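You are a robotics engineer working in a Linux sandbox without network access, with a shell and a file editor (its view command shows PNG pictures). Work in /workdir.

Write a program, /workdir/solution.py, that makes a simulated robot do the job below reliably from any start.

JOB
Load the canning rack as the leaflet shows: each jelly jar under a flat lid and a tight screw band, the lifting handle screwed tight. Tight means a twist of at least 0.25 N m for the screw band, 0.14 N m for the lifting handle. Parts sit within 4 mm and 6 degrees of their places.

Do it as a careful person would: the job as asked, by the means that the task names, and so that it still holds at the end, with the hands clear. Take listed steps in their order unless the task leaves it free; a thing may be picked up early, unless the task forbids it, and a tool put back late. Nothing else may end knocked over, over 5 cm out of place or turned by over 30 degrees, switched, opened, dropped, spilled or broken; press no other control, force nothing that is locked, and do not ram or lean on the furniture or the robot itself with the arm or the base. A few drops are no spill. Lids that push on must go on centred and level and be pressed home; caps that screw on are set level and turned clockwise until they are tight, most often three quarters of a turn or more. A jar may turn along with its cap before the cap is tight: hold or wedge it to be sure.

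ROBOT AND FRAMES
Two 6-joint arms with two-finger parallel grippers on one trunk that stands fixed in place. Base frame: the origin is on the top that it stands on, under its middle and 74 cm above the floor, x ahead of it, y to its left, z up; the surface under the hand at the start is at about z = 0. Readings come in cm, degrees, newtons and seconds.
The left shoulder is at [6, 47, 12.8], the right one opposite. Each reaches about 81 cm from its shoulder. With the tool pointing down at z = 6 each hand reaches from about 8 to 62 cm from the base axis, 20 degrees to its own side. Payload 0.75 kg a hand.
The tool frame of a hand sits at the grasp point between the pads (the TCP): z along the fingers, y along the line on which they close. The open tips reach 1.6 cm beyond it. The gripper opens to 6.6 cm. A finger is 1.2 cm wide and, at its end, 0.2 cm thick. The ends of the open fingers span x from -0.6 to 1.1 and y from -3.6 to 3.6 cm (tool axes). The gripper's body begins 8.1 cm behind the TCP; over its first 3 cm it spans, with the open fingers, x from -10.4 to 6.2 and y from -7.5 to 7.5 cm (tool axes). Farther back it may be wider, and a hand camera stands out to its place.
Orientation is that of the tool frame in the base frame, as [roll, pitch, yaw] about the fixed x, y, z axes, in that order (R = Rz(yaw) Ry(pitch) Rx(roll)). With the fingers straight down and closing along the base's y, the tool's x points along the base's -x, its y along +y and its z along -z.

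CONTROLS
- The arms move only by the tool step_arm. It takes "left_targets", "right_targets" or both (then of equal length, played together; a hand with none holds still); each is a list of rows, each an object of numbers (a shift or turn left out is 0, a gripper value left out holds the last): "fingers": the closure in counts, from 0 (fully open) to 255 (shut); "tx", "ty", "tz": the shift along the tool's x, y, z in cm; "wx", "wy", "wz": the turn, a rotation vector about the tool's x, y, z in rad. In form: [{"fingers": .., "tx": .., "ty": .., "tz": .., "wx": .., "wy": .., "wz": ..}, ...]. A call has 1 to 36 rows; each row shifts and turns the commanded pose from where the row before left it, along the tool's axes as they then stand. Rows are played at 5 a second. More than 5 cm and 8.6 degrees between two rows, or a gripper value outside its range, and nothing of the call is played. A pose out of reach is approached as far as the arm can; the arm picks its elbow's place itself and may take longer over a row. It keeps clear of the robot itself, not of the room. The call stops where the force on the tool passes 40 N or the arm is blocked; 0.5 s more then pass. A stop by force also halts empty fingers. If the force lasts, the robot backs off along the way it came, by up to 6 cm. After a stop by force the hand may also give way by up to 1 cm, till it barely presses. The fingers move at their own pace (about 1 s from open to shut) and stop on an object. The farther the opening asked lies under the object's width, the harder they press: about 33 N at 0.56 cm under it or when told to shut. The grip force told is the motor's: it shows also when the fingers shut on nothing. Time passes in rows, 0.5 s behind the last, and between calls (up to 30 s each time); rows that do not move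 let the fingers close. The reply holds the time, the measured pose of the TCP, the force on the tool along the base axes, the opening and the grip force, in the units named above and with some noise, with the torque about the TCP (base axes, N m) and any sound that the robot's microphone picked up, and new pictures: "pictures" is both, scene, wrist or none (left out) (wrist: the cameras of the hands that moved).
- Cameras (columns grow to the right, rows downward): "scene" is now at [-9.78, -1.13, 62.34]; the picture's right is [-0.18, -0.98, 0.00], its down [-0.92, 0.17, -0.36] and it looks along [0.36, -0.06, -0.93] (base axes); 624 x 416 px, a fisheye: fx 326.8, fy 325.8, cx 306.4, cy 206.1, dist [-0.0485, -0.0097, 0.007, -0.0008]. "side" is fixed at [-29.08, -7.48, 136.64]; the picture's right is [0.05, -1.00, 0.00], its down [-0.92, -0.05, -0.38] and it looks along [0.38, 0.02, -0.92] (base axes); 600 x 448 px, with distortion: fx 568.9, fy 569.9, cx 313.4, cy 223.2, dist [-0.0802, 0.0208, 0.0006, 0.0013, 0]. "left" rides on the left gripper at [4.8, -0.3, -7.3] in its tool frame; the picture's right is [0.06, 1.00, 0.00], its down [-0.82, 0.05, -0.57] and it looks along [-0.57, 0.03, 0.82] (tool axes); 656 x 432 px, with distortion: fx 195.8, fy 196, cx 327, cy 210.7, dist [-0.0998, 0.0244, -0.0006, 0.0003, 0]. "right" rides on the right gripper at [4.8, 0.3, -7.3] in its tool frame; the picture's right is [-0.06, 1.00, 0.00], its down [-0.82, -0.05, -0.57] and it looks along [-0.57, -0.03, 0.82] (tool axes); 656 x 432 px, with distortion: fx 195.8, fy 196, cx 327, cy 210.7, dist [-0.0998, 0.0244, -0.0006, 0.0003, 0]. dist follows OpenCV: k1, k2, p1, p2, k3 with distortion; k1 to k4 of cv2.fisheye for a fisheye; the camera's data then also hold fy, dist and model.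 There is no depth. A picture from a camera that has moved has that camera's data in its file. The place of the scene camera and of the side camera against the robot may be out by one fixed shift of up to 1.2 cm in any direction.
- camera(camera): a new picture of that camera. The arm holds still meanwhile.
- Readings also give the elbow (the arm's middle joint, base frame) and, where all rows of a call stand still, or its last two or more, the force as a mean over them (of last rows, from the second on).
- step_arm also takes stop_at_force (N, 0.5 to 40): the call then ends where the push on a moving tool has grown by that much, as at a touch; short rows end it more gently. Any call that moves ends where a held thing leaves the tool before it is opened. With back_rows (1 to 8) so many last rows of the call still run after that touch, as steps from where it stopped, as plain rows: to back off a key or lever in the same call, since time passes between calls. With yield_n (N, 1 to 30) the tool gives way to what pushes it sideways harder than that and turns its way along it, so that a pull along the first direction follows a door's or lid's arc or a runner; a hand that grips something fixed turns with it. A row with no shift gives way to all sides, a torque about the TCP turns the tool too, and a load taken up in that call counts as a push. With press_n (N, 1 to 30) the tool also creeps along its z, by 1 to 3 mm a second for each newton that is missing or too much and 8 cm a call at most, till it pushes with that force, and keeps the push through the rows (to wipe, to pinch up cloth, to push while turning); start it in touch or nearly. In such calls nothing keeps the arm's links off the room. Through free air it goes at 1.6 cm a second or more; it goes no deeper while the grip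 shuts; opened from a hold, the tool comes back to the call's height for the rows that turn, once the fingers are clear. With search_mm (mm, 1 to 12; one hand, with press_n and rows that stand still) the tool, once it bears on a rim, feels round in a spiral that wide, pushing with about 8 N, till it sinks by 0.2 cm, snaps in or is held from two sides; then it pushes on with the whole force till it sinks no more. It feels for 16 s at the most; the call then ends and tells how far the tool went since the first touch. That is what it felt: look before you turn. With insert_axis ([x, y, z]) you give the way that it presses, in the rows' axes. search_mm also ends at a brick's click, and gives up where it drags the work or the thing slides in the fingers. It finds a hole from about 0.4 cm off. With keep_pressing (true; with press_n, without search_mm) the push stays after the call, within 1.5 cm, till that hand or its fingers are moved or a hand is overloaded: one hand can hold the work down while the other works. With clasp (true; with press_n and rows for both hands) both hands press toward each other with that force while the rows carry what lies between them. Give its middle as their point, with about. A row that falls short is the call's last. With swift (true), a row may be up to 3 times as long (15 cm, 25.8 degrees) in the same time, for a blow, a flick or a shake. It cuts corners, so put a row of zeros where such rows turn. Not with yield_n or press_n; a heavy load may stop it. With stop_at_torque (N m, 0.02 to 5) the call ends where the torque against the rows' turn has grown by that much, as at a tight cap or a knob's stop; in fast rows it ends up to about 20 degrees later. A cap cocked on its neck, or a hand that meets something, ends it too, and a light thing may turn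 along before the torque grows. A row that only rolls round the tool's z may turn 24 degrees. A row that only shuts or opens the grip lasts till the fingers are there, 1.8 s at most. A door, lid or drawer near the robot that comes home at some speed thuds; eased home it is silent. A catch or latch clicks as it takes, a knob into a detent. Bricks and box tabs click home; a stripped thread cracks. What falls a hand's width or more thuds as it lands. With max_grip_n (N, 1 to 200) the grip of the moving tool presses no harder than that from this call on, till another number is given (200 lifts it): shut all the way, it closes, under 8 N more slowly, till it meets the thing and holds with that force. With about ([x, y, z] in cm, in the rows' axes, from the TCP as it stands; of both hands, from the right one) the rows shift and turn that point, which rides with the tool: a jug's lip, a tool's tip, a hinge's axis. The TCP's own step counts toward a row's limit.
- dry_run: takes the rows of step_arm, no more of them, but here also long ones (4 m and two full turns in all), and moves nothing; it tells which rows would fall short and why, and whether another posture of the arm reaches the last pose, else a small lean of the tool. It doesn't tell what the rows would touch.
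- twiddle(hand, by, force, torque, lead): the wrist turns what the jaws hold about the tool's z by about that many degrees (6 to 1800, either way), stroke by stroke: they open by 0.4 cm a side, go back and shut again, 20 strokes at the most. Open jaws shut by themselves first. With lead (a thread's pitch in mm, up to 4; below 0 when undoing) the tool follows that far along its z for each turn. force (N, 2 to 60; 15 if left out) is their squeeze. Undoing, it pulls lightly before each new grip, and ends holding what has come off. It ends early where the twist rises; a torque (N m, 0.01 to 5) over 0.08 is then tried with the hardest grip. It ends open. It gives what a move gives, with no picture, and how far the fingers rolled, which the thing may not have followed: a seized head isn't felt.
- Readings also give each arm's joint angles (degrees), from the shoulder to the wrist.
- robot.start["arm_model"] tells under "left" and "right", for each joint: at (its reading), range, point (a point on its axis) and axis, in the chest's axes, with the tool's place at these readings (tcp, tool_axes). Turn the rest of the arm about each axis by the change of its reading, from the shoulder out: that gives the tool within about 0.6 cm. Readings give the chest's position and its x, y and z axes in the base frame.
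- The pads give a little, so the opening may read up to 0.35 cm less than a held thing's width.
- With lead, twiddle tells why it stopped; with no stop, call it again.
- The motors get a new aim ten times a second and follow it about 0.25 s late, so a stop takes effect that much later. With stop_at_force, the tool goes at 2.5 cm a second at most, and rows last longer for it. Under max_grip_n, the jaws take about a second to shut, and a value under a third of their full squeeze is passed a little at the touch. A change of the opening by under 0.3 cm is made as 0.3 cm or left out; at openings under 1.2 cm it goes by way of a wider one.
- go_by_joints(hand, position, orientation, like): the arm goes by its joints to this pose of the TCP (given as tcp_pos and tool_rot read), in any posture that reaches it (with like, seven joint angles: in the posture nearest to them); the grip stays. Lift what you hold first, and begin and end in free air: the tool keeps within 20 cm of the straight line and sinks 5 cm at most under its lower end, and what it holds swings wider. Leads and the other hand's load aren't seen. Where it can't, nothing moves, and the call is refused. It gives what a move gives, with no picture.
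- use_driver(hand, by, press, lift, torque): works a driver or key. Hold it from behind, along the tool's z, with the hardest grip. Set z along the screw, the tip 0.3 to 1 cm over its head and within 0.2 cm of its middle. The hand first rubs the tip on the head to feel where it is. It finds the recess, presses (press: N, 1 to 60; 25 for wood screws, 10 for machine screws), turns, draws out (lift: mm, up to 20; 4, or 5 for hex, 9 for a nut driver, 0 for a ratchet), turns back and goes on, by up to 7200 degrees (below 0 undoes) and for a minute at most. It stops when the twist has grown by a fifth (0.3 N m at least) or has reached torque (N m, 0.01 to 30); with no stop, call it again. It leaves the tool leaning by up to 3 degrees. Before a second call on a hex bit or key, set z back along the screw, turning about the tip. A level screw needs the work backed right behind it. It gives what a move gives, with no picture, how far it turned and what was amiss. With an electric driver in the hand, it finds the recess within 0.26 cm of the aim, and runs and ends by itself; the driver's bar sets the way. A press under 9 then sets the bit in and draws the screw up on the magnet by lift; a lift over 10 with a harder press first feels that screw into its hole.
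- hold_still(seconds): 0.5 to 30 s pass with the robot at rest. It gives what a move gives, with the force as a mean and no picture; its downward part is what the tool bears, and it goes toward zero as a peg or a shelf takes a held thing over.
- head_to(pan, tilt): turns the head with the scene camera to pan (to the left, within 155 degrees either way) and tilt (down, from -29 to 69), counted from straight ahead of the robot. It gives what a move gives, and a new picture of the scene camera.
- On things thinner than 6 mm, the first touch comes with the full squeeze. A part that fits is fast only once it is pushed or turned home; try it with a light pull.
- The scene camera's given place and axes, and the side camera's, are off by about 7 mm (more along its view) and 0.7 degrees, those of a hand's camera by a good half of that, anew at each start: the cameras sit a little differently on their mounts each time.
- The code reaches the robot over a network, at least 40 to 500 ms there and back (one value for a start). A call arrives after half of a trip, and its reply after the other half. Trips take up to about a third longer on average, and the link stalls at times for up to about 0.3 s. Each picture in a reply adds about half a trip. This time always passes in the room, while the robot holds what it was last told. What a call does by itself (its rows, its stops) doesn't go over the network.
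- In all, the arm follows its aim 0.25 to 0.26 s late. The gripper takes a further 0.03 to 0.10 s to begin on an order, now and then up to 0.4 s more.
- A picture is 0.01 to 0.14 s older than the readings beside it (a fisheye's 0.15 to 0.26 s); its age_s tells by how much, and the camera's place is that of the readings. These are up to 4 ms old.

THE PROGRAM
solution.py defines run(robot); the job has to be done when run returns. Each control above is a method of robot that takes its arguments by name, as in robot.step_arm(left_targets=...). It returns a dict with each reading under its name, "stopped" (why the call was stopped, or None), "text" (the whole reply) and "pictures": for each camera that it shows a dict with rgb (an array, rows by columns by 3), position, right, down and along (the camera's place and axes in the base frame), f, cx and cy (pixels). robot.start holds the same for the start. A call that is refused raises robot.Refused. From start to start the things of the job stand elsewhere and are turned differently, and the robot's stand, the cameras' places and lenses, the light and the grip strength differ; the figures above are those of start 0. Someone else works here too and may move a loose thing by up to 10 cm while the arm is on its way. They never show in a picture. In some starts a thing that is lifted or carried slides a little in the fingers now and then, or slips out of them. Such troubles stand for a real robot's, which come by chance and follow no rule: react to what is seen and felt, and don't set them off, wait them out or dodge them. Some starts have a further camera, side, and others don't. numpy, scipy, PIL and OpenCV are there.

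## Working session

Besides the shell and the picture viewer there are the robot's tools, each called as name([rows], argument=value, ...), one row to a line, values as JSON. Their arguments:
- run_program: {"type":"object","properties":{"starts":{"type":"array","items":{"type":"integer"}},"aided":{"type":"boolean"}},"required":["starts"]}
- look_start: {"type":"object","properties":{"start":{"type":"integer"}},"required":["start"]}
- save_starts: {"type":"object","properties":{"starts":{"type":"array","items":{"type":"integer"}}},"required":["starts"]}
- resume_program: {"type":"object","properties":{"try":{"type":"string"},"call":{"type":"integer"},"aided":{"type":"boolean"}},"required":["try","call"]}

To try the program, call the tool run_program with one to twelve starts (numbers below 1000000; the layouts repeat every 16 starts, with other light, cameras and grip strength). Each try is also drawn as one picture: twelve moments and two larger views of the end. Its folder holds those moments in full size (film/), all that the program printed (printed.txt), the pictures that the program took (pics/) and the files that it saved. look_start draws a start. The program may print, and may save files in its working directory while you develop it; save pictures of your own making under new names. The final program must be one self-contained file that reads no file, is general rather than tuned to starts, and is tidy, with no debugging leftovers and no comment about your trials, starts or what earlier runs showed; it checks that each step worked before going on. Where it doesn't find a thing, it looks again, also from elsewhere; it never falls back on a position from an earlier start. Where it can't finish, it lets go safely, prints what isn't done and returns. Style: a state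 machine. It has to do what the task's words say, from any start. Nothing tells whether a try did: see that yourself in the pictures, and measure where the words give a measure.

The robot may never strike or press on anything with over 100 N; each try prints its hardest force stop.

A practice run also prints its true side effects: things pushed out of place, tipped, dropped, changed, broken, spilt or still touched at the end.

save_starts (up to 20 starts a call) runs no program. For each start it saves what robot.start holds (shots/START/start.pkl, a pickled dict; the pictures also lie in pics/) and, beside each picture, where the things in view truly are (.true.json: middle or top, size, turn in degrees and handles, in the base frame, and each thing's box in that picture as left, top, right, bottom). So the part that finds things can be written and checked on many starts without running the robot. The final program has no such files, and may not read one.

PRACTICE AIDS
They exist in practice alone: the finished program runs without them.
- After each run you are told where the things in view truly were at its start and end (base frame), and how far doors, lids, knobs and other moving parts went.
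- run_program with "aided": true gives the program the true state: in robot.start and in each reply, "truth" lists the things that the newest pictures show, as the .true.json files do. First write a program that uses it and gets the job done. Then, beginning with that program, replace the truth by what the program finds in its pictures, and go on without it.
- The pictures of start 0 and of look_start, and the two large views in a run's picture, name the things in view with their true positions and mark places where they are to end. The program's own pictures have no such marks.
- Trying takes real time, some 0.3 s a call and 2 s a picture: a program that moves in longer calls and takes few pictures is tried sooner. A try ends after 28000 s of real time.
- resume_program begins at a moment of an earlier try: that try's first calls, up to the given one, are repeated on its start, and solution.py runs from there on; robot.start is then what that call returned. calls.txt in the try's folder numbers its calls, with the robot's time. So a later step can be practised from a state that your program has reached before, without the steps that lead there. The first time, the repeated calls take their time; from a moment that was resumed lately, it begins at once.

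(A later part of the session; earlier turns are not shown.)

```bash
        self.things = sorted(things, key=lambda thing: -thing.measured - thing.score)
        self.things = [thing for kind in LEAFLET_ORDER for thing in self.loose(kind)[:self.due(kind)]]

    def survey(self, view):
        """Takes stock from a view of the whole table."""
        self.scenery = find_scenery(view, self.calibration.rack)
        for arm in self.arms:
            view.hide(arm.p + 1.15 * hand_shape(FULL_OPENING) @ arm.R.T)
        found = self.find(view, np.add(TABLE_HIGH, TABLE_LOW) / 2, np.subtract(TABLE_HIGH, TABLE_LOW) / 2 + 4)
        found = [thing for thing in found if thing.score > {LID: 0.55, BAND: 0.45}.get(thing.kind, 0)
                 and not any(other.kind is thing.kind and gap(other.middle, thing.middle) < 2 for other in self.phantoms)]
        self.update(found, self.things)

    def refresh(self, view, centre):
        """Measures the loose parts round centre in the view of a hand, and returns them."""
        known = [thing for thing in self.things if gap(thing.middle, centre) < 14 and view.shows(thing)]
        seen = []
        for guess in self.find(view, centre, 18) + known:
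            thing = all(gap(guess.middle, other.middle) > 2 for other in seen) and locate(view, guess)
            if thing and all(gap(thing.middle, other.middle) > 3.5 for other in seen):
                seen.append(thing)
        self.update(seen, known)
        return [thing for thing in seen if thing in self.things]

    # ------------------------------------------------------------ what is in the way

    def columns(self, ignore=None):
        """All that is in the way, but for the parts round the point ignore."""
        rack = self.calibration.rack
        columns = self.MAST + self.scenery + [(*rack[:2], PLATE_R, PLATE_Z), (*rack[:2], 0.9, STUD_Z)]
        columns += [(*self.place(number)[:2], CUP_R + 0.2, CUP_Z) for number in CUPS]
        columns += [(*arm.shoulder[:2], *size) for arm in self.arms for size in ((10.2, 2.5), (8.5, 21))]
        for thing in self.parts():
            if ignore is None or gap(thing.middle, ignore) > 2:
                columns += columns_of(thing)
        return np.array(columns)

    def ceiling(self):
        """The height above which a hand passes over all parts."""
        return max([JAR.height + PLATE_Z] + [column[3] for thing in self.parts() for column in columns_of(thing)])

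    def clearance(self, arm, poses, ignore=None, load=None, opening=FULL_OPENING):
        """How close an arm, and a load given in the frame of its hand, come to anything in these poses."""
        columns, least = self.columns(ignore), np.inf
        for p, R in poses:
            shape = arm_shape(arm, p, R, opening)
            shape = shape if load is None else np.r_[shape, outline_of(load.carried(p, R))]
            least = min(least, distance_to(shape, columns), p[2] + (BODY @ R[2]).min())
        return least

    def dislike(self, p, R):
        """How much a pose is like those that a hand was bound for when something went wrong."""
        return sum(np.exp(-(angle_between(R, other_R) / (25 * DEG)) ** 2)
                   for other_p, other_R in self.mishaps if gap(p, other_p) < 9)

    # ------------------------------------------------------------ plans

    def plan_heading(self, arm, load, point, liked=0.0, spare=0.0):
        """Score and heading of the best pose in which a load stands at point; liked counts from the arm's bearing."""
        options, bearing = [], arm.bearing(point)
        for turn in np.arange(-165, 166, 15) * DEG:
            p, R = pose_for(load, point, bearing + turn)
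            entry = entry_of(load.kind, p, R)
            if arm.reaches(p, R) and arm.reaches(entry + spare * towards(bearing), R):
                room = self.clearance(arm, [(p, R), (entry, R), (entry + 5 * UP, R)], point)
                if room > 0.2 + spare / 2:
                    options.append((min(room, 2.5) - 0.3 * abs(turn - liked) - self.dislike(p, R), bearing + turn))
        return max(options, default=None)

    def can_grip(self, arm, thing, spare=0.5):
        """Whether the hand can take a part with its fingers straight down."""
        return self.plan_heading(arm, hold_of(thing.kind), thing.p, spare=spare) is not None

    def plan_grip(self, arm, thing, liked=0.0):
        """The pose in which to take an upright part from above, leaning only if there is little room."""
        options = []
        for pitch in np.array([0, 10, -10, 20, -20, 28, -28]) * DEG:
            hold = hold_of(thing.kind, pitch)
            plan = self.plan_heading(arm, hold, thing.p, liked, spare=0.5 if pitch else 0)
            if plan:
                options.append((plan[0] - 3 * abs(pitch) - bool(pitch), pose_for(hold, thing.p, plan[1])))
                if options[-1][0] > 0.3:
                    break
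        return max(options, key=lambda option: option[0])[1] if options else None

    def free_spots(self, kind, arms):
        """Places on the table for a part within reach of these arms, the roomiest first."""
        columns = self.columns()
        spots = np.mgrid[4:42:1.0, -45:45:1.0].reshape(2, -1).T
        radii = np.array([np.linalg.norm(spots - arm.shoulder[:2], axis=1) for arm in arms])
        room = (np.linalg.norm(spots[:, None] - columns[:, :2], axis=2) - columns[:, 2]
                - np.clip(columns[:, 3] - 3, 0, 6) * 0.3).min(axis=1) - kind.radius
        score = np.minimum(room, 9) - 0.3 * np.maximum(radii.max(axis=0) - 48, 0)
        usable = (room > 0.5) & (radii.min(axis=0) > 22) & (radii.max(axis=0) < 58)
        return [Thing(kind, at_height(spots[k], 0)) for k in np.argsort(-score) if usable[k]][:90]

    def plan_relay(self, arm, taker):
        """A spot, and a heading, at which arm sets its load down for taker."""
        for spot in self.free_spots(arm.load.kind, [arm, taker]):
            plan = self.can_grip(taker, spot) and self.plan_heading(arm, arm.load, spot.p, spare=0.5)
            if plan:
                return spot, plan[1]
        return None

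    def side_grips(self, arm, point, headings, elevations, sweep):
        """Slanting grips on point that stay clear while turned by sweep either way: room, heading, elevation."""
        grips = []
        for heading in headings:
            for elevation in elevations:
                poses = [side_pose(point, heading - sweep, elevation)] + way_in(*side_pose(point, heading + sweep, elevation))
                if all(arm.reaches(*pose) for pose in poses):
                    grips.append((self.clearance(arm, poses, point), heading, elevation))
        return [grip for grip in grips if grip[0] > 0.3]

    def plan_two_hands(self, axis):
        """Which arm holds the jar at axis and which turns its band, each with its heading and elevation."""
        low, high, best = at_height(axis, HOLD_Z), at_height(axis, TURN_Z), (-np.inf, None)
        for holder, turner in (self.arms, self.arms[::-1]):
            holds = self.side_grips(holder, low, np.arange(0, 360, 10) * DEG, np.array([19, 23, 27, 32]) * DEG, 0)
            turns = holds and self.side_grips(turner, high, turner.bearing(axis) + np.arange(-70, 71, 10) * DEG,
                                              np.array([45, 55, 65, 75]) * DEG, SWEEP)
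            shapes = [arm_shape(holder, *side_pose(low, *hold[1:]), 5.8) for hold in holds]
            for turn_room, heading, elevation in turns:
                poses = [side_pose(high, heading + side, elevation) for side in (-SWEEP, SWEEP)]
                tree = cKDTree(np.concatenate([arm_shape(turner, *pose, 5.8) for pose in poses]))
                cost = 0.2 * abs(elevation - 58 * DEG) + 0.4 * self.dislike(*poses[1])
                for (hold_room, *hold), shape in zip(holds, shapes):
                    rooms = np.minimum([hold_room, turn_room, tree.query(shape, distance_upper_bound=3)[0].min() - 0.1], 2)
                    score = rooms.min() + 0.2 * rooms.mean() - cost - 0.4 * self.dislike(*side_pose(low, *hold))
                    if rooms.min() > 0.15 and score > best[0]:
                        best = score, ((holder, *hold), (turner, heading, elevation))
        return best[1]

    def plan_rod_grip(self, arms, handle):
        """Which arm takes the lying handle by its rod, leaning over the knob, and the pose in which it does."""
        point, options = handle.p + handle.axis * ROD_GRIP, []
        slopes = [(0, 90 + slope) for slope in (4, 12, 20, 27, 34)] + [(180, 90 - slope) for slope in (30, 38)]
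        for arm in arms:
            for flip, elevation in np.array(slopes) * DEG:
                for skew in np.array([0, -7, 7, -14, 14]) * DEG:
                    p, R = side_pose(point, heading_of(handle.axis) + flip + skew, elevation)
                    p = p + 0.3 * R[:, 2]
                    poses = [(p, R), (p - 3 * R[:, 2], R), (p - 3 * R[:, 2] + 5 * UP, R), (p + 5 * UP, R)]
                    if arm.reaches(*poses[0]) and arm.reaches(*poses[1]):
                        room = self.clearance(arm, poses, handle.middle, opening=ROD_OPENING)
                        cost = 2 * abs(elevation - 110 * DEG) + 4 * abs(skew) + 0.01 * gap(point, arm.shoulder)
                        options += [(min(room, 2) - cost - self.dislike(p, R), arm, p, R)] if room > 0.2 else []
        return max(options, key=lambda option: option[0])[1:] if options else None

    def plan_standing(self, arm, taker):
        """Where and in which pose arm stands up the handle that it holds by the rod, for taker."""
        for spot in self.free_spots(HANDLE, [arm, taker]):
            options, outward = [], arm.bearing(spot.p) + np.pi * (arm.load.axis[0] > 0)
            for turn in np.arange(-90, 91, 15) * DEG if self.can_grip(taker, spot) else ():
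                p, R = pose_for(arm.load, spot.p, outward + turn)
                poses = way_in(p, R) + [(p + 9 * UP, R)]
                if all(arm.reaches(*pose) for pose in poses):
                    room = self.clearance(arm, poses)
                    options += [(min(room, 2) - 0.3 * abs(turn) - self.dislike(p, R), p, R)] if room > 0.6 else []
            if options:
                return (spot, *max(options, key=lambda option: option[0])[1:])
        return None
EOF
cat > src/f_job.py <<'EOF'


# ---------------------------------------------------------------- the job

class Job:
    """The state machine: each state is a method that returns the next state."""

    def __init__(self, robot):
        self.robot = robot
        self.calibration = Calibration()
        self.arms = [Arm(robot, side, self.calibration) for side in ("left", "right")]
        self.room = Room(self.calibration, self.arms)
        self.calibrated, self.tight, self.rounds = set(), set(), Counter()
        self.arm = self.thing = self.number = self.unchecked = None
        self.troubles = self.fumbles = self.progress = self.idle = 0
        self.state = self.survey

    def step(self):
        try:
            self.state = self.state()
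        except Trouble as trouble:
            print(f"{self.state.__name__}: {trouble}")
            self.troubles += 1
            self.room.mishaps += [arm.model.tool(arm.goal) for arm in self.arms]
            self.state = self.recover
        self.idle += 1
        if len(self.room.racked) + len(self.tight) > self.progress:
            self.progress, self.idle = len(self.room.racked) + len(self.tight), 0
            self.room.mishaps.clear()
        if self.state and self.idle > PATIENCE:
            self.state = self.give_up

    # ------------------------------------------------------------ getting about

    def other(self, arm):
        return self.arms[arm is self.arms[0]]

    def nearest(self, point):
        return min(self.arms, key=lambda arm: gap(arm.shoulder, point))

    def cruising_height(self, arm):
        depth = TIP if arm.load is None else max(TIP, -(outline_of(arm.load) @ arm.R[2]).min())
        return self.room.ceiling() + 1.5 + depth

    def room_along(self, arm, path):
        other, poses = self.other(arm), [arm.model.tool(q) for q in path]
        tree = cKDTree(arm_shape(other, other.p, other.R))
        between = min(tree.query(arm_shape(arm, *pose), distance_upper_bound=5)[0].min() for pose in poses)
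        return min(self.room.clearance(arm, poses, load=arm.load), between - 1)

    def clearest(self, arm, ways):
        """The first of some ways that has room enough, or else the one with the most."""
        rooms = []
        for way in ways:
            rooms.append(self.room_along(arm, way))
            if rooms[-1] > 1.4:
                return way
        if max(rooms) < -0.5:
            raise Trouble(f"the {arm.side} hand finds no clear way")
        return ways[np.argmax(rooms)]

    def rise(self, arm):
        above = at_height(arm.p, self.cruising_height(arm))
        if arm.p[2] < above[2] - 0.5:
            arm.move(above, arm.eased(above, arm.R))

    def travel(self, arm, p, R):
        """Takes a hand that points down up, over everything and down to a pose."""
        self.rise(arm)
        over = at_height(p, max(p[2], self.cruising_height(arm)))
        R_over, detour = arm.eased(over, R), []
        for end, turned in ((arm.p, arm.R), (over, R)):
            point = arm.polar(arm.bearing(end), 30, max(end[2], 16))
            detour += arm.arc(point, turned, detour[-1] if detour else None)
        path = self.clearest(arm, [arm.arc(over, R_over), detour + arm.arc(over, R_over, detour[-1])])
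        arm.follow(path + (arm.line(p, arm.eased(p, R), 1.5, path[-1]) if p[2] < over[2] else []))

    def swing(self, arm, p, R):
        """Changes between upright and slanting poses, by way of a higher one if need be."""
        ways = [arm.swing(p, R)]
        for height in (26, 36):
            for bearing in (arm.bearing(p), arm.bearing(arm.p)):
                for end, turned in ((arm.p, arm.R), (p, R)):
                    first = arm.swing(arm.polar(bearing, 35, height), rot_z(bearing - arm.bearing(end)) @ turned)
                    ways.append(first + arm.swing(p, R, first[-1]))
        ways = ways[:1] + [way for way in ways[1:] if np.all(way > JOINT_LOW - 0.05) and np.all(way < JOINT_HIGH + 0.05)]
        arm.follow(self.clearest(arm, ways))

    def park(self, arm):
        p, R = arm.polar(0, 28, 22), facing(0)
        if lean(-arm.R[:, 2]) > 42 * DEG or abs(arm.q[3]) > 60 * DEG:
            self.rise(arm)
            self.swing(arm, p, R)
        elif np.linalg.norm(arm.p - p) > 2 or angle_between(arm.R, R) > 10 * DEG:
            self.travel(arm, p, R)

    def take_over(self, arm):
        self.park(self.other(arm))
        self.arm = arm
        return arm

    def withdraw(self, arm, distance, opening=FULL_OPENING):
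        """Opens the hand and draws it back along its fingers."""
        arm.release(opening)
        arm.move(arm.p - distance * arm.R[:, 2], arm.R, step=0.8)

    # ------------------------------------------------------------ looking

    def scan(self, point):
        """Looks with the nearest hand for parts round a point of the table."""
        arm = self.take_over(self.nearest(point))
        bearing, radius = arm.bearing(point), gap(point, arm.shoulder)
        for reach in (radius - 8, radius - 18, radius - 28):
            p, R = arm.polar(bearing, np.clip(reach, 24, 48), 21), facing(bearing, 25 * DEG * (radius < 28))
            if self.room.clearance(arm, [(p, R)], load=arm.load) > 1.5:
                self.travel(arm, p, R)
                return self.room.refresh(arm.look(), point)
        return []

    def spot_again(self, arm, thing):
        """Measures a loose part where it was last seen; None if it is no longer there."""
        for other in self.room.refresh(arm.look(), thing.middle):
            if other.kind is thing.kind and gap(other.middle, thing.middle) < 4:
                return other
        self.room.phantoms.append(thing)
        self.room.things = [other for other in self.room.things if other is not thing]
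        return None

    def view_place(self, arm, number):
        """Looks at a place of the rack from beside it, so that nothing held hides it; also tells if the rack was seen."""
        for turn in np.array([160, -160, 120, -120, 80, -80]) * DEG:
            target = self.room.place(number)
            heading = arm.bearing(target) + turn
            p, R = at_height(target + 4.5 * towards(heading), self.cruising_height(arm) + 1.5), facing(heading)
            if self.room.clearance(arm, [(p, arm.eased(p, R))], load=arm.load) > 1:
                self.travel(arm, p, R)
                view = arm.look()
                self.calibration.loosen_rack(0.15, 0.5 * DEG)
                yield view, arm.check_rack(view)

    def see_part(self, arm, kind, number):
        """Measures a part in the rack and notes where it is; None if it isn't there."""
        for tries, (view, _) in enumerate(islice(self.view_place(arm, number), 3)):
            guess = Thing(kind, at_height(self.room.place(number), (TOUCH_Z[kind] + SEAT_Z[kind]) / 2))
            thing = measure(view, guess, free_height=kind in (BAND, HANDLE), spread=1.0 + 0.6 * tries)
            if thing is not None:
                self.room.record(number, thing)
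                return thing
        return None

    def see_load(self, arm, view):
        if not arm.still_holds():
            raise Trouble(f"the {arm.load.kind.name} has left the fingers")
        arm.load = measure_held(view, arm.load, arm.p, arm.R)

    # ------------------------------------------------------------ gripping and setting down

    def grip(self, arm, kind, p, R, width):
        """Lines the hand up with a grip, goes in along the fingers and closes them."""
        arm.settle(p - R[:, 2] * ((p - arm.p) @ R[:, 2]), R, across=0.12, along=0.5)
        if arm.creep(p, R, R[:, 2], step=0.6) > 0.35:
            raise Trouble(f"the fingers met something at the {kind.name}")
        arm.close_on(kind, width)

    def lift(self, arm, thing):
        """Takes up a part that has just been gripped, and so drawn between the fingers."""
        arm.load, self.fumbles = thing.relative(arm.p, arm.R), 0
        arm.load.p[1] = arm.load.axis[1] = 0
        arm.move(arm.p + 2 * UP, arm.R, step=0.7)

    def set_down(self, arm, point, heading, entry):
        """Lowers the load onto point, lined up from the height entry on."""
        self.travel(arm, *pose_for(arm.load, at_height(point, entry + 1.5), heading))
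        if arm.load.kind is not LID:
            self.see_load(arm, arm.look())
        p, R = pose_for(arm.load, at_height(point, entry + 0.5), heading)
        arm.move(p, R, step=0.5)
        arm.settle(p, R)
        if arm.creep(*pose_for(arm.load, point - 0.1 * UP, heading), -UP, step=0.45) > 0.6:
            raise Trouble(f"the {arm.load.kind.name} does not come down")

    def let_go(self, arm, kind):
        self.withdraw(arm, kind.height - kind.grip + TIP + 1)

    def regrip(self, kind, number, liked):
        """Takes hold of a part in the rack from above."""
        thing = self.room.part(kind, number)
        arm = self.take_over(self.nearest(thing.p))
        plan = self.room.plan_heading(arm, hold_of(kind), thing.p, liked, spare=-0.5)
        if plan is None:
            raise Trouble(f"the {kind.name} in the rack cannot be gripped")
        p, R = pose_for(hold_of(kind), thing.p, plan[1])
        self.travel(arm, entry_of(kind, p, R), R)
        self.grip(arm, kind, p, R, kind.width)
        return thing

    def wind_back(self, arm, kind, axis):
        """Grips a part that is being screwed on anew, crosswise to the last grip so as to centre it."""
        arm.release(min(kind.width + 1.5, FULL_OPENING))
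        arm.settle(at_height(axis, SEAT_Z[kind] + kind.grip + 0.3), facing(arm.heading), across=0.15, along=0.25)
        arm.roll_to(arm.aim[5] - 270 * DEG)
        arm.close_on(kind, kind.width)

    # ------------------------------------------------------------ states: taking stock

    def survey(self):
        """Finds the rack, the loose parts and what else stands about, with the arms out of the way."""
        for arm in sorted(self.arms, key=lambda arm: -arm.sign * arm.p[1]):
            self.park(arm)
        scene = View(self.robot.head_to(pan=(0, 12, -12)[self.troubles % 3], tilt=62)["pictures"]["scene"])
        rack, ready = find_rack(scene), len(self.calibrated) == 2
        if rack is None and not ready:
            raise Trouble("the rack is not to be seen")
        if rack is not None and gap(rack, self.calibration.rack) > 4:
            self.calibration.put_rack(rack)
        elif rack is not None and ready:
            scene.p += self.calibration.rack - rack
        self.room.survey(scene)
        if not ready:
            return self.calibrate
        return self.choose if self.room.complete() else self.search

    def calibrate(self):
        """Lets each hand look at the rack's holes and at its own fingers."""
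        for arm in sorted(set(self.arms) - self.calibrated, key=lambda arm: gap(arm.shoulder, self.calibration.rack)):
            self.take_over(arm)
            views, sightings = [], 0
            for short, aside, z, turn, pitch in CALIBRATION_POSES:
                rack = self.calibration.rack
                bearing = arm.bearing(rack)
                p = arm.polar(bearing, min(gap(rack, arm.shoulder), 52) - short, z) + aside * towards(bearing + np.pi / 2)
                self.travel(arm, p, facing(bearing + turn * DEG, pitch * DEG))
                views.append(arm.look())
                sightings += arm.check_rack(views[-1])
                if sightings >= 4 and arm.model.add_fingers(views, arm.opening):
                    self.calibrated.add(arm)
                    break
            else:
                raise Trouble(f"the {arm.side} hand does not see the rack well")
        return self.survey

    def search(self):
        """Goes over the table with the hand cameras till all parts are found."""
        for y in (0, 20, 40, 60, -20, -40, -60):
            for x in (2, 21, 40, 56):
                if not self.room.complete() and all(gap((x, y), arm.shoulder) > 12 for arm in self.arms):
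                    self.scan(np.array([x, y, 0.0]))
        return self.choose

    def inspect(self):
        """Checks the place of the rack that was last worked on."""
        kind, number = self.unchecked
        holder = next((arm for arm in self.arms if arm.load is not None), None)
        seen = self.see_part(self.take_over(holder or self.nearest(self.room.place(number))), kind, number)
        self.unchecked, self.number = None, number
        if seen is None:
            self.tight.discard((kind, number))
            if self.room.racked.pop((kind, number), None) is not None:
                raise Trouble(f"the {kind.name} is not in its place")
        elif kind is LID and gap(seen.p, self.room.part(JAR, number).p) > 0.33:
            return self.take_lid_off
        elif seen.p[2] > SEAT_Z[kind] + 0.25:
            self.tight.discard((kind, number))
        return self.choose

    # ------------------------------------------------------------ states: what to do next

    def choose(self):
        """Picks the next step in the leaflet's order."""
        if self.unchecked:
            return self.inspect
        for arm in self.arms:
            if arm.load is not None:
                self.take_over(arm)
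                return self.deliver
        for kind in LEAFLET_ORDER:
            filled = [number for number in kind.places if (kind, number) in self.room.racked]
            slack = [number for number in filled if kind in (BAND, HANDLE) and (kind, number) not in self.tight]
            for self.number in slack:
                if kind is HANDLE:
                    return self.screw_handle
                if self.room.part(BAND, self.number).p[2] > SEAT_Z[BAND] + 0.17 and self.rounds[self.number] < 2:
                    return self.screw_band
            if len(filled) < len(kind.places):
                return self.assign(kind, [number for number in kind.places if number not in filled])
            if slack:
                self.number = slack[self.troubles % len(slack)]
                return self.tighten_band
        return self.finish

    def setters(self, kind, number):
        """The arms that can set a part on a place of the rack."""
        target = Thing(kind, at_height(self.room.place(number), TOUCH_Z[kind]))
        able = [arm for arm in self.arms if self.room.can_grip(arm, target)]
        return able or [self.nearest(target.p)]

    def assign(self, kind, empty):
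        """Pairs a loose part with an empty place, so that few parts have to change hands."""
        things = self.room.loose(kind)
        if not things:
            raise Trouble(f"no {kind.name} is to be seen")
        if not things[0].upright:
            self.thing, self.number = things[0], STUD
            return self.fetch_rod
        takers = [[arm for arm in self.arms if self.room.can_grip(arm, thing, spare=0)] for thing in things]
        setters = [self.setters(kind, number) for number in empty]
        cost = np.array([[gap(thing.p, self.calibration.rack) + (0 if set(take) & set(put) else 100 if take else 1000)
                          for put in setters] for thing, take in zip(things, takers)])
        pairs = zip(*linear_sum_assignment(cost))
        row, column = min(pairs, key=lambda pair: cost[pair] - 150 * (len(takers[pair[0]]) == 2))
        self.thing, self.number = things[row], empty[column]
        able = takers[row] or [arm for arm in self.arms if self.room.plan_grip(arm, self.thing)]
        if not able:
            return self.look_closer
        place = self.room.place(self.number)
        self.take_over(min(able, key=lambda arm: (arm not in setters[column], gap(arm.shoulder, place))))
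        return self.fetch

    def look_closer(self):
        """Measures a part that seems to be out of reach."""
        if self.thing.measured:
            raise Trouble(f"the {self.thing.kind.name} cannot be gripped where it is")
        self.scan(self.thing.middle)
        return self.lost_sight(self.thing)

    def lost_sight(self, thing):
        """The state to go on with after a part was not found where it was thought to be."""
        self.room.things = [other for other in self.room.things if other is not thing]
        return self.choose if self.room.complete() else self.survey

    # ------------------------------------------------------------ states: carrying

    def fetch(self):
        """Picks up the chosen part, after seeing it twice in the same place."""
        arm, thing, liked = self.arm, self.thing, 0.0
        for looks in range(6):
            pose = self.room.plan_grip(arm, thing, liked) if thing.upright else None
            if pose is None:
                return self.choose
            entry, liked = entry_of(thing.kind, *pose), wrap(heading_of(-pose[1][:, 0]) - arm.bearing(thing.p))
            if looks > 1 and np.linalg.norm(entry - arm.p) < 0.7 and angle_between(pose[1], arm.R) < 5 * DEG:
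                break
            height = entry[2] if looks else max(entry[2] + 2, self.cruising_height(arm))
            self.travel(arm, at_height(entry, height), pose[1])
            before, thing = thing, self.spot_again(arm, thing)
            if thing is None:
                return self.lost_sight(before)
        else:
            raise Trouble(f"the hand does not get over the {thing.kind.name}")
        self.room.things.remove(thing)
        self.grip(arm, thing.kind, *pose, thing.kind.width)
        self.lift(arm, thing)
        return self.deliver

    def deliver(self):
        """Decides where the held part goes."""
        arm, kind = self.arm, self.arm.load.kind
        if lean(-arm.load.axis) > 45 * DEG:
            return self.stand_handle
        empty = [number for number in kind.places if (kind, number) not in self.room.racked]
        self.number = self.number if self.number in empty else empty[0]
        askew = lean(-arm.load.axis) > (4 if kind in (BAND, HANDLE) else 12) * DEG
        return self.relay if askew or self.fumbles > 1 or arm not in self.setters(kind, self.number) else self.put_in_rack

    def relay(self):
        """Sets the part down where the hand that is to rack it can take it straight from above."""
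        arm, kind = self.arm, self.arm.load.kind
        plan = self.room.plan_relay(arm, arm if arm in self.setters(kind, self.number) else self.other(arm))
        if plan is None:
            raise Trouble(f"there is no room to pass the {kind.name} on")
        spot, heading = plan
        self.set_down(arm, spot.p, heading, 0.3)
        self.room.things.append(spot)
        self.let_go(arm, kind)
        return self.choose

    def put_in_rack(self):
        """Sets the held part on its place in the rack, after a fresh look at that place."""
        arm, kind, number = self.arm, self.arm.load.kind, self.number
        below = {LID: JAR, BAND: LID}.get(kind)
        for view, rack_seen in self.view_place(arm, number):
            self.see_load(arm, view)
            seen = below and measure(view, self.room.part(below, number))
            if seen or (rack_seen and not below):
                break
        else:
            self.unchecked = below and (below, number)
            raise Trouble(f"the place for the {kind.name} is not to be seen")
        point = at_height(seen.p if below else self.room.place(number), TOUCH_Z[kind])
        if below:
            self.room.record(number, seen)
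        if kind is BAND and rack_seen:
            point = (point + at_height(self.room.part(JAR, number).p, TOUCH_Z[kind])) / 2
        liked = 160 * DEG if kind in (BAND, HANDLE) else wrap(arm.heading - arm.bearing(point))
        plan = self.room.plan_heading(arm, arm.load, point, liked, spare=-0.5)
        if plan is None:
            raise Trouble(f"the place for the {kind.name} is out of reach")
        self.unchecked = kind, number
        self.set_down(arm, point, plan[1], {JAR: CUP_Z, HANDLE: STUD_Z}.get(kind, TOUCH_Z[LID] + 0.3))
        self.room.record(number, Thing(kind, point))
        arm.load = None
        if kind in (BAND, HANDLE):
            return self.screw_band if kind is BAND else self.screw_handle
        self.let_go(arm, kind)
        return self.choose

    def take_lid_off(self):
        """Picks up a lid that lies off the middle of its jar, closing across the way it is off."""
        lid, jar = self.room.part(LID, self.number), self.room.part(JAR, self.number)
        liked = wrap(heading_of(lid.p - jar.p) - self.nearest(lid.p).bearing(lid.p), np.pi)
        self.unchecked = LID, self.number
        self.regrip(LID, self.number, liked)
        del self.room.racked[LID, self.number]
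        self.lift(self.arm, lid)
        return self.put_in_rack

    def fetch_rod(self):
        """Picks up the lying handle by its rod, after seeing it twice in the same place."""
        handle, arms = self.thing, self.arms
        for looks in range(6):
            plan = self.room.plan_rod_grip(arms, handle)
            if plan is None:
                return self.choose if looks else self.look_closer
            arm, p, R = plan
            entry, arms = p - 3.5 * R[:, 2], [self.take_over(arm)]
            if looks > 1 and np.linalg.norm(entry - arm.p) < 0.7 and angle_between(R, arm.R) < 5 * DEG:
                break
            self.travel(arm, entry if looks else at_height(entry, 14.5), R)
            before, handle = handle, self.spot_again(arm, handle)
            if handle is None or handle.upright:
                return self.lost_sight(before)
        else:
            raise Trouble("the hand does not get over the handle")
        self.room.things.remove(handle)
        arm.set_fingers(ROD_OPENING)
        self.grip(arm, HANDLE, p, R, ROD_WIDTH)
        self.lift(arm, handle)
        return self.stand_handle

    def stand_handle(self):
        """Stands the handle on the table, so that it can be taken by its knob."""
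        arm = self.arm
        taker = arm if arm in self.setters(HANDLE, STUD) else self.other(arm)
        plan = self.room.plan_standing(arm, taker)
        if plan is None:
            raise Trouble("there is no room to stand the handle up")
        spot, p, R = plan
        heading = heading_of(R[:, 2]) + np.pi * (arm.load.axis[0] > 0)
        above = at_height(arm.p, max(arm.p[2], 17))
        arm.move(above, arm.eased(above, arm.R))
        self.swing(arm, p + 9 * UP, R)
        arm.move(p + 3 * UP, R)
        self.see_load(arm, arm.look())
        p, R = pose_for(arm.load, spot.p, heading)
        arm.move(p + 1.2 * UP, R)
        arm.settle(p + 1.2 * UP, R)
        arm.creep(p - 0.5 * UP, R, -UP, step=0.3)
        self.room.things.append(spot)
        self.withdraw(arm, 6)
        self.park(arm)
        return self.choose

    # ------------------------------------------------------------ states: screwing

    def screw_band(self):
        """Runs a band down its thread with one hand, pressing so that the jar does not turn along."""
        number = self.number
        if self.unchecked is None:
            self.unchecked = BAND, number
            self.regrip(BAND, number, 160 * DEG)
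        arm, axis = self.arm, self.room.part(BAND, number).p
        self.rounds[number] += 1
        for stroke in range(3):
            if stroke:
                self.wind_back(arm, BAND, axis)
            for roll in np.linspace(arm.aim[5], JOINT_HIGH[5], 4)[1:]:
                arm.screw(axis, roll, 7.0)
        self.withdraw(arm, 2.5)
        return self.choose

    def tighten_band(self):
        """One hand holds the jar while the other twists its band tight."""
        number = self.number
        self.unchecked = BAND, number
        band = self.see_part(self.take_over(self.nearest(self.room.place(number))), BAND, number)
        plan = band and self.room.plan_two_hands(band.p)
        if plan is None:
            raise Trouble("there is no way to hold the jar and its band")
        (holder, *hold), (turner, heading, elevation) = plan
        point, slips = at_height(band.p, TURN_Z), 0
        self.park(self.arm)
        self.reach_in(holder, JAR, *side_pose(at_height(band.p, HOLD_Z), *hold))
        self.reach_in(turner, BAND, *side_pose(point, heading + SWEEP, elevation))
        for sweeps in range(MAX_SWEEPS):
            if sweeps:
                turner.release()
                turner.follow([turner.model.joints(*side_pose(point, heading + turn, elevation)) for turn in (0, SWEEP)])
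                self.grip(turner, BAND, *side_pose(point, heading + SWEEP, elevation), BAND.width)
            held, turned = self.twist_against(holder, turner, point, heading, elevation)
            slips += held + turned > 0.85 * (HOLDER_TWIST + TURNER_TWIST)
            if (held > HOLDER_TWIST and turned > TURNER_TWIST) or slips == 3:
                self.tight.add((BAND, number))
                break
        for arm in (turner, holder):
            self.withdraw(arm, 6)
            self.park(arm)
        return self.choose

    def reach_in(self, arm, kind, p, R):
        high, behind, near, _ = way_in(p, R)
        self.swing(arm, *high)
        arm.move(*behind)
        arm.move(*near, step=1.0)
        self.grip(arm, kind, p, R, kind.width)

    def twist_against(self, holder, turner, point, heading, elevation):
        """One short sweep of the turning hand; the greatest twists that the two hands then feel against each other."""
        twists = []
        for turn in np.linspace(SWEEP, -SWEEP, 5)[1:]:
            holder.read(turner.follow([turner.model.joints(*side_pose(point, heading + turn, elevation))], 2, free=False))
            twists.append((-holder.twist, turner.twist))
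            if -holder.twist > HOLDER_TWIST and turner.twist > TURNER_TWIST:
                return twists[-1]
        return max(twists, key=sum)

    def screw_handle(self):
        """Screws the handle onto the stud till the twist rises, then pressing so that the rack does not turn along."""
        if self.unchecked is None:
            self.unchecked = HANDLE, STUD
            self.regrip(HANDLE, STUD, 160 * DEG)
        arm, axis, stiff = self.arm, self.room.place(STUD), 0
        for _ in range(MAX_HANDLE_STEPS):
            if arm.aim[5] > JOINT_HIGH[5] - 3 * DEG:
                self.wind_back(arm, HANDLE, axis)
            roll = min(arm.aim[5] + (7 if stiff else 14) * DEG, JOINT_HIGH[5])
            arm.screw(axis, roll, FIRM_PRESS + stiff if stiff else LIGHT_PRESS)
            stiff = stiff + 1 if arm.twist > 0.6 * HANDLE_TWIST else 0
            if arm.twist > HANDLE_TWIST or (stiff > 3 and arm.twist > 0.75 * HANDLE_TWIST):
                self.tight.add((HANDLE, STUD))
                self.withdraw(arm, 3.5)
                return self.choose
            if stiff > 5:
                break
        raise Trouble("the handle does not get tight")

    # ------------------------------------------------------------ states: ending, well or not

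    def recover(self):
        """Frees the hands that carry nothing, then starts again from a fresh look at the table."""
        for arm in sorted(self.arms, key=lambda arm: -arm.p[2]):
            arm.relax()
            if arm.load is not None and arm.still_holds():
                self.fumbles += 1
            elif arm.p[2] < self.room.ceiling() + TIP + 1 or arm.opening < FULL_OPENING - 0.3:
                self.withdraw(arm, 6 if lean(-arm.R[:, 2]) > 12 * DEG else 3)
                self.park(arm)
        return self.survey

    def finish(self):
        for arm in self.arms:
            self.park(arm)
        print("The rack is loaded.")

    def give_up(self):
        """Sets down what is held, clears the hands and tells what is left to do."""
        for arm in self.arms:
            self.arm = arm
            for step in (self.set_aside, self.clear_hand):
                try:
                    step(arm)
                except Trouble as trouble:
                    print(f"giving up: {trouble}")
        for kind in LEAFLET_ORDER:
            missing = sum((kind, number) not in self.room.racked for number in kind.places)
            slack = sum((kind, number) not in self.tight for number in kind.places) if kind in (BAND, HANDLE) else 0
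            if missing or slack:
                print(f"Not done: {kind.name}: {missing} not in the rack, {slack} not tight.")

    def set_aside(self, arm):
        """Lowers a load as it is held onto a free spot of the table."""
        if arm.load is not None and arm.still_holds():
            self.park(arm)
            spot = self.room.free_spots(arm.load.kind, [arm])[0]
            R = facing(arm.bearing(spot.p))
            p = at_height(spot.p, -(outline_of(arm.load) @ R[2]).min())
            self.travel(arm, p + 1.5 * UP, R)
            arm.creep(p - 0.3 * UP, R, -UP, step=0.4)

    def clear_hand(self, arm):
        self.withdraw(arm, 4)
        self.park(arm)


def run(robot):
    job = Job(robot)
    while job.state:
        job.step()
EOF
./build.sh
```

```text
1897 solution.py
```

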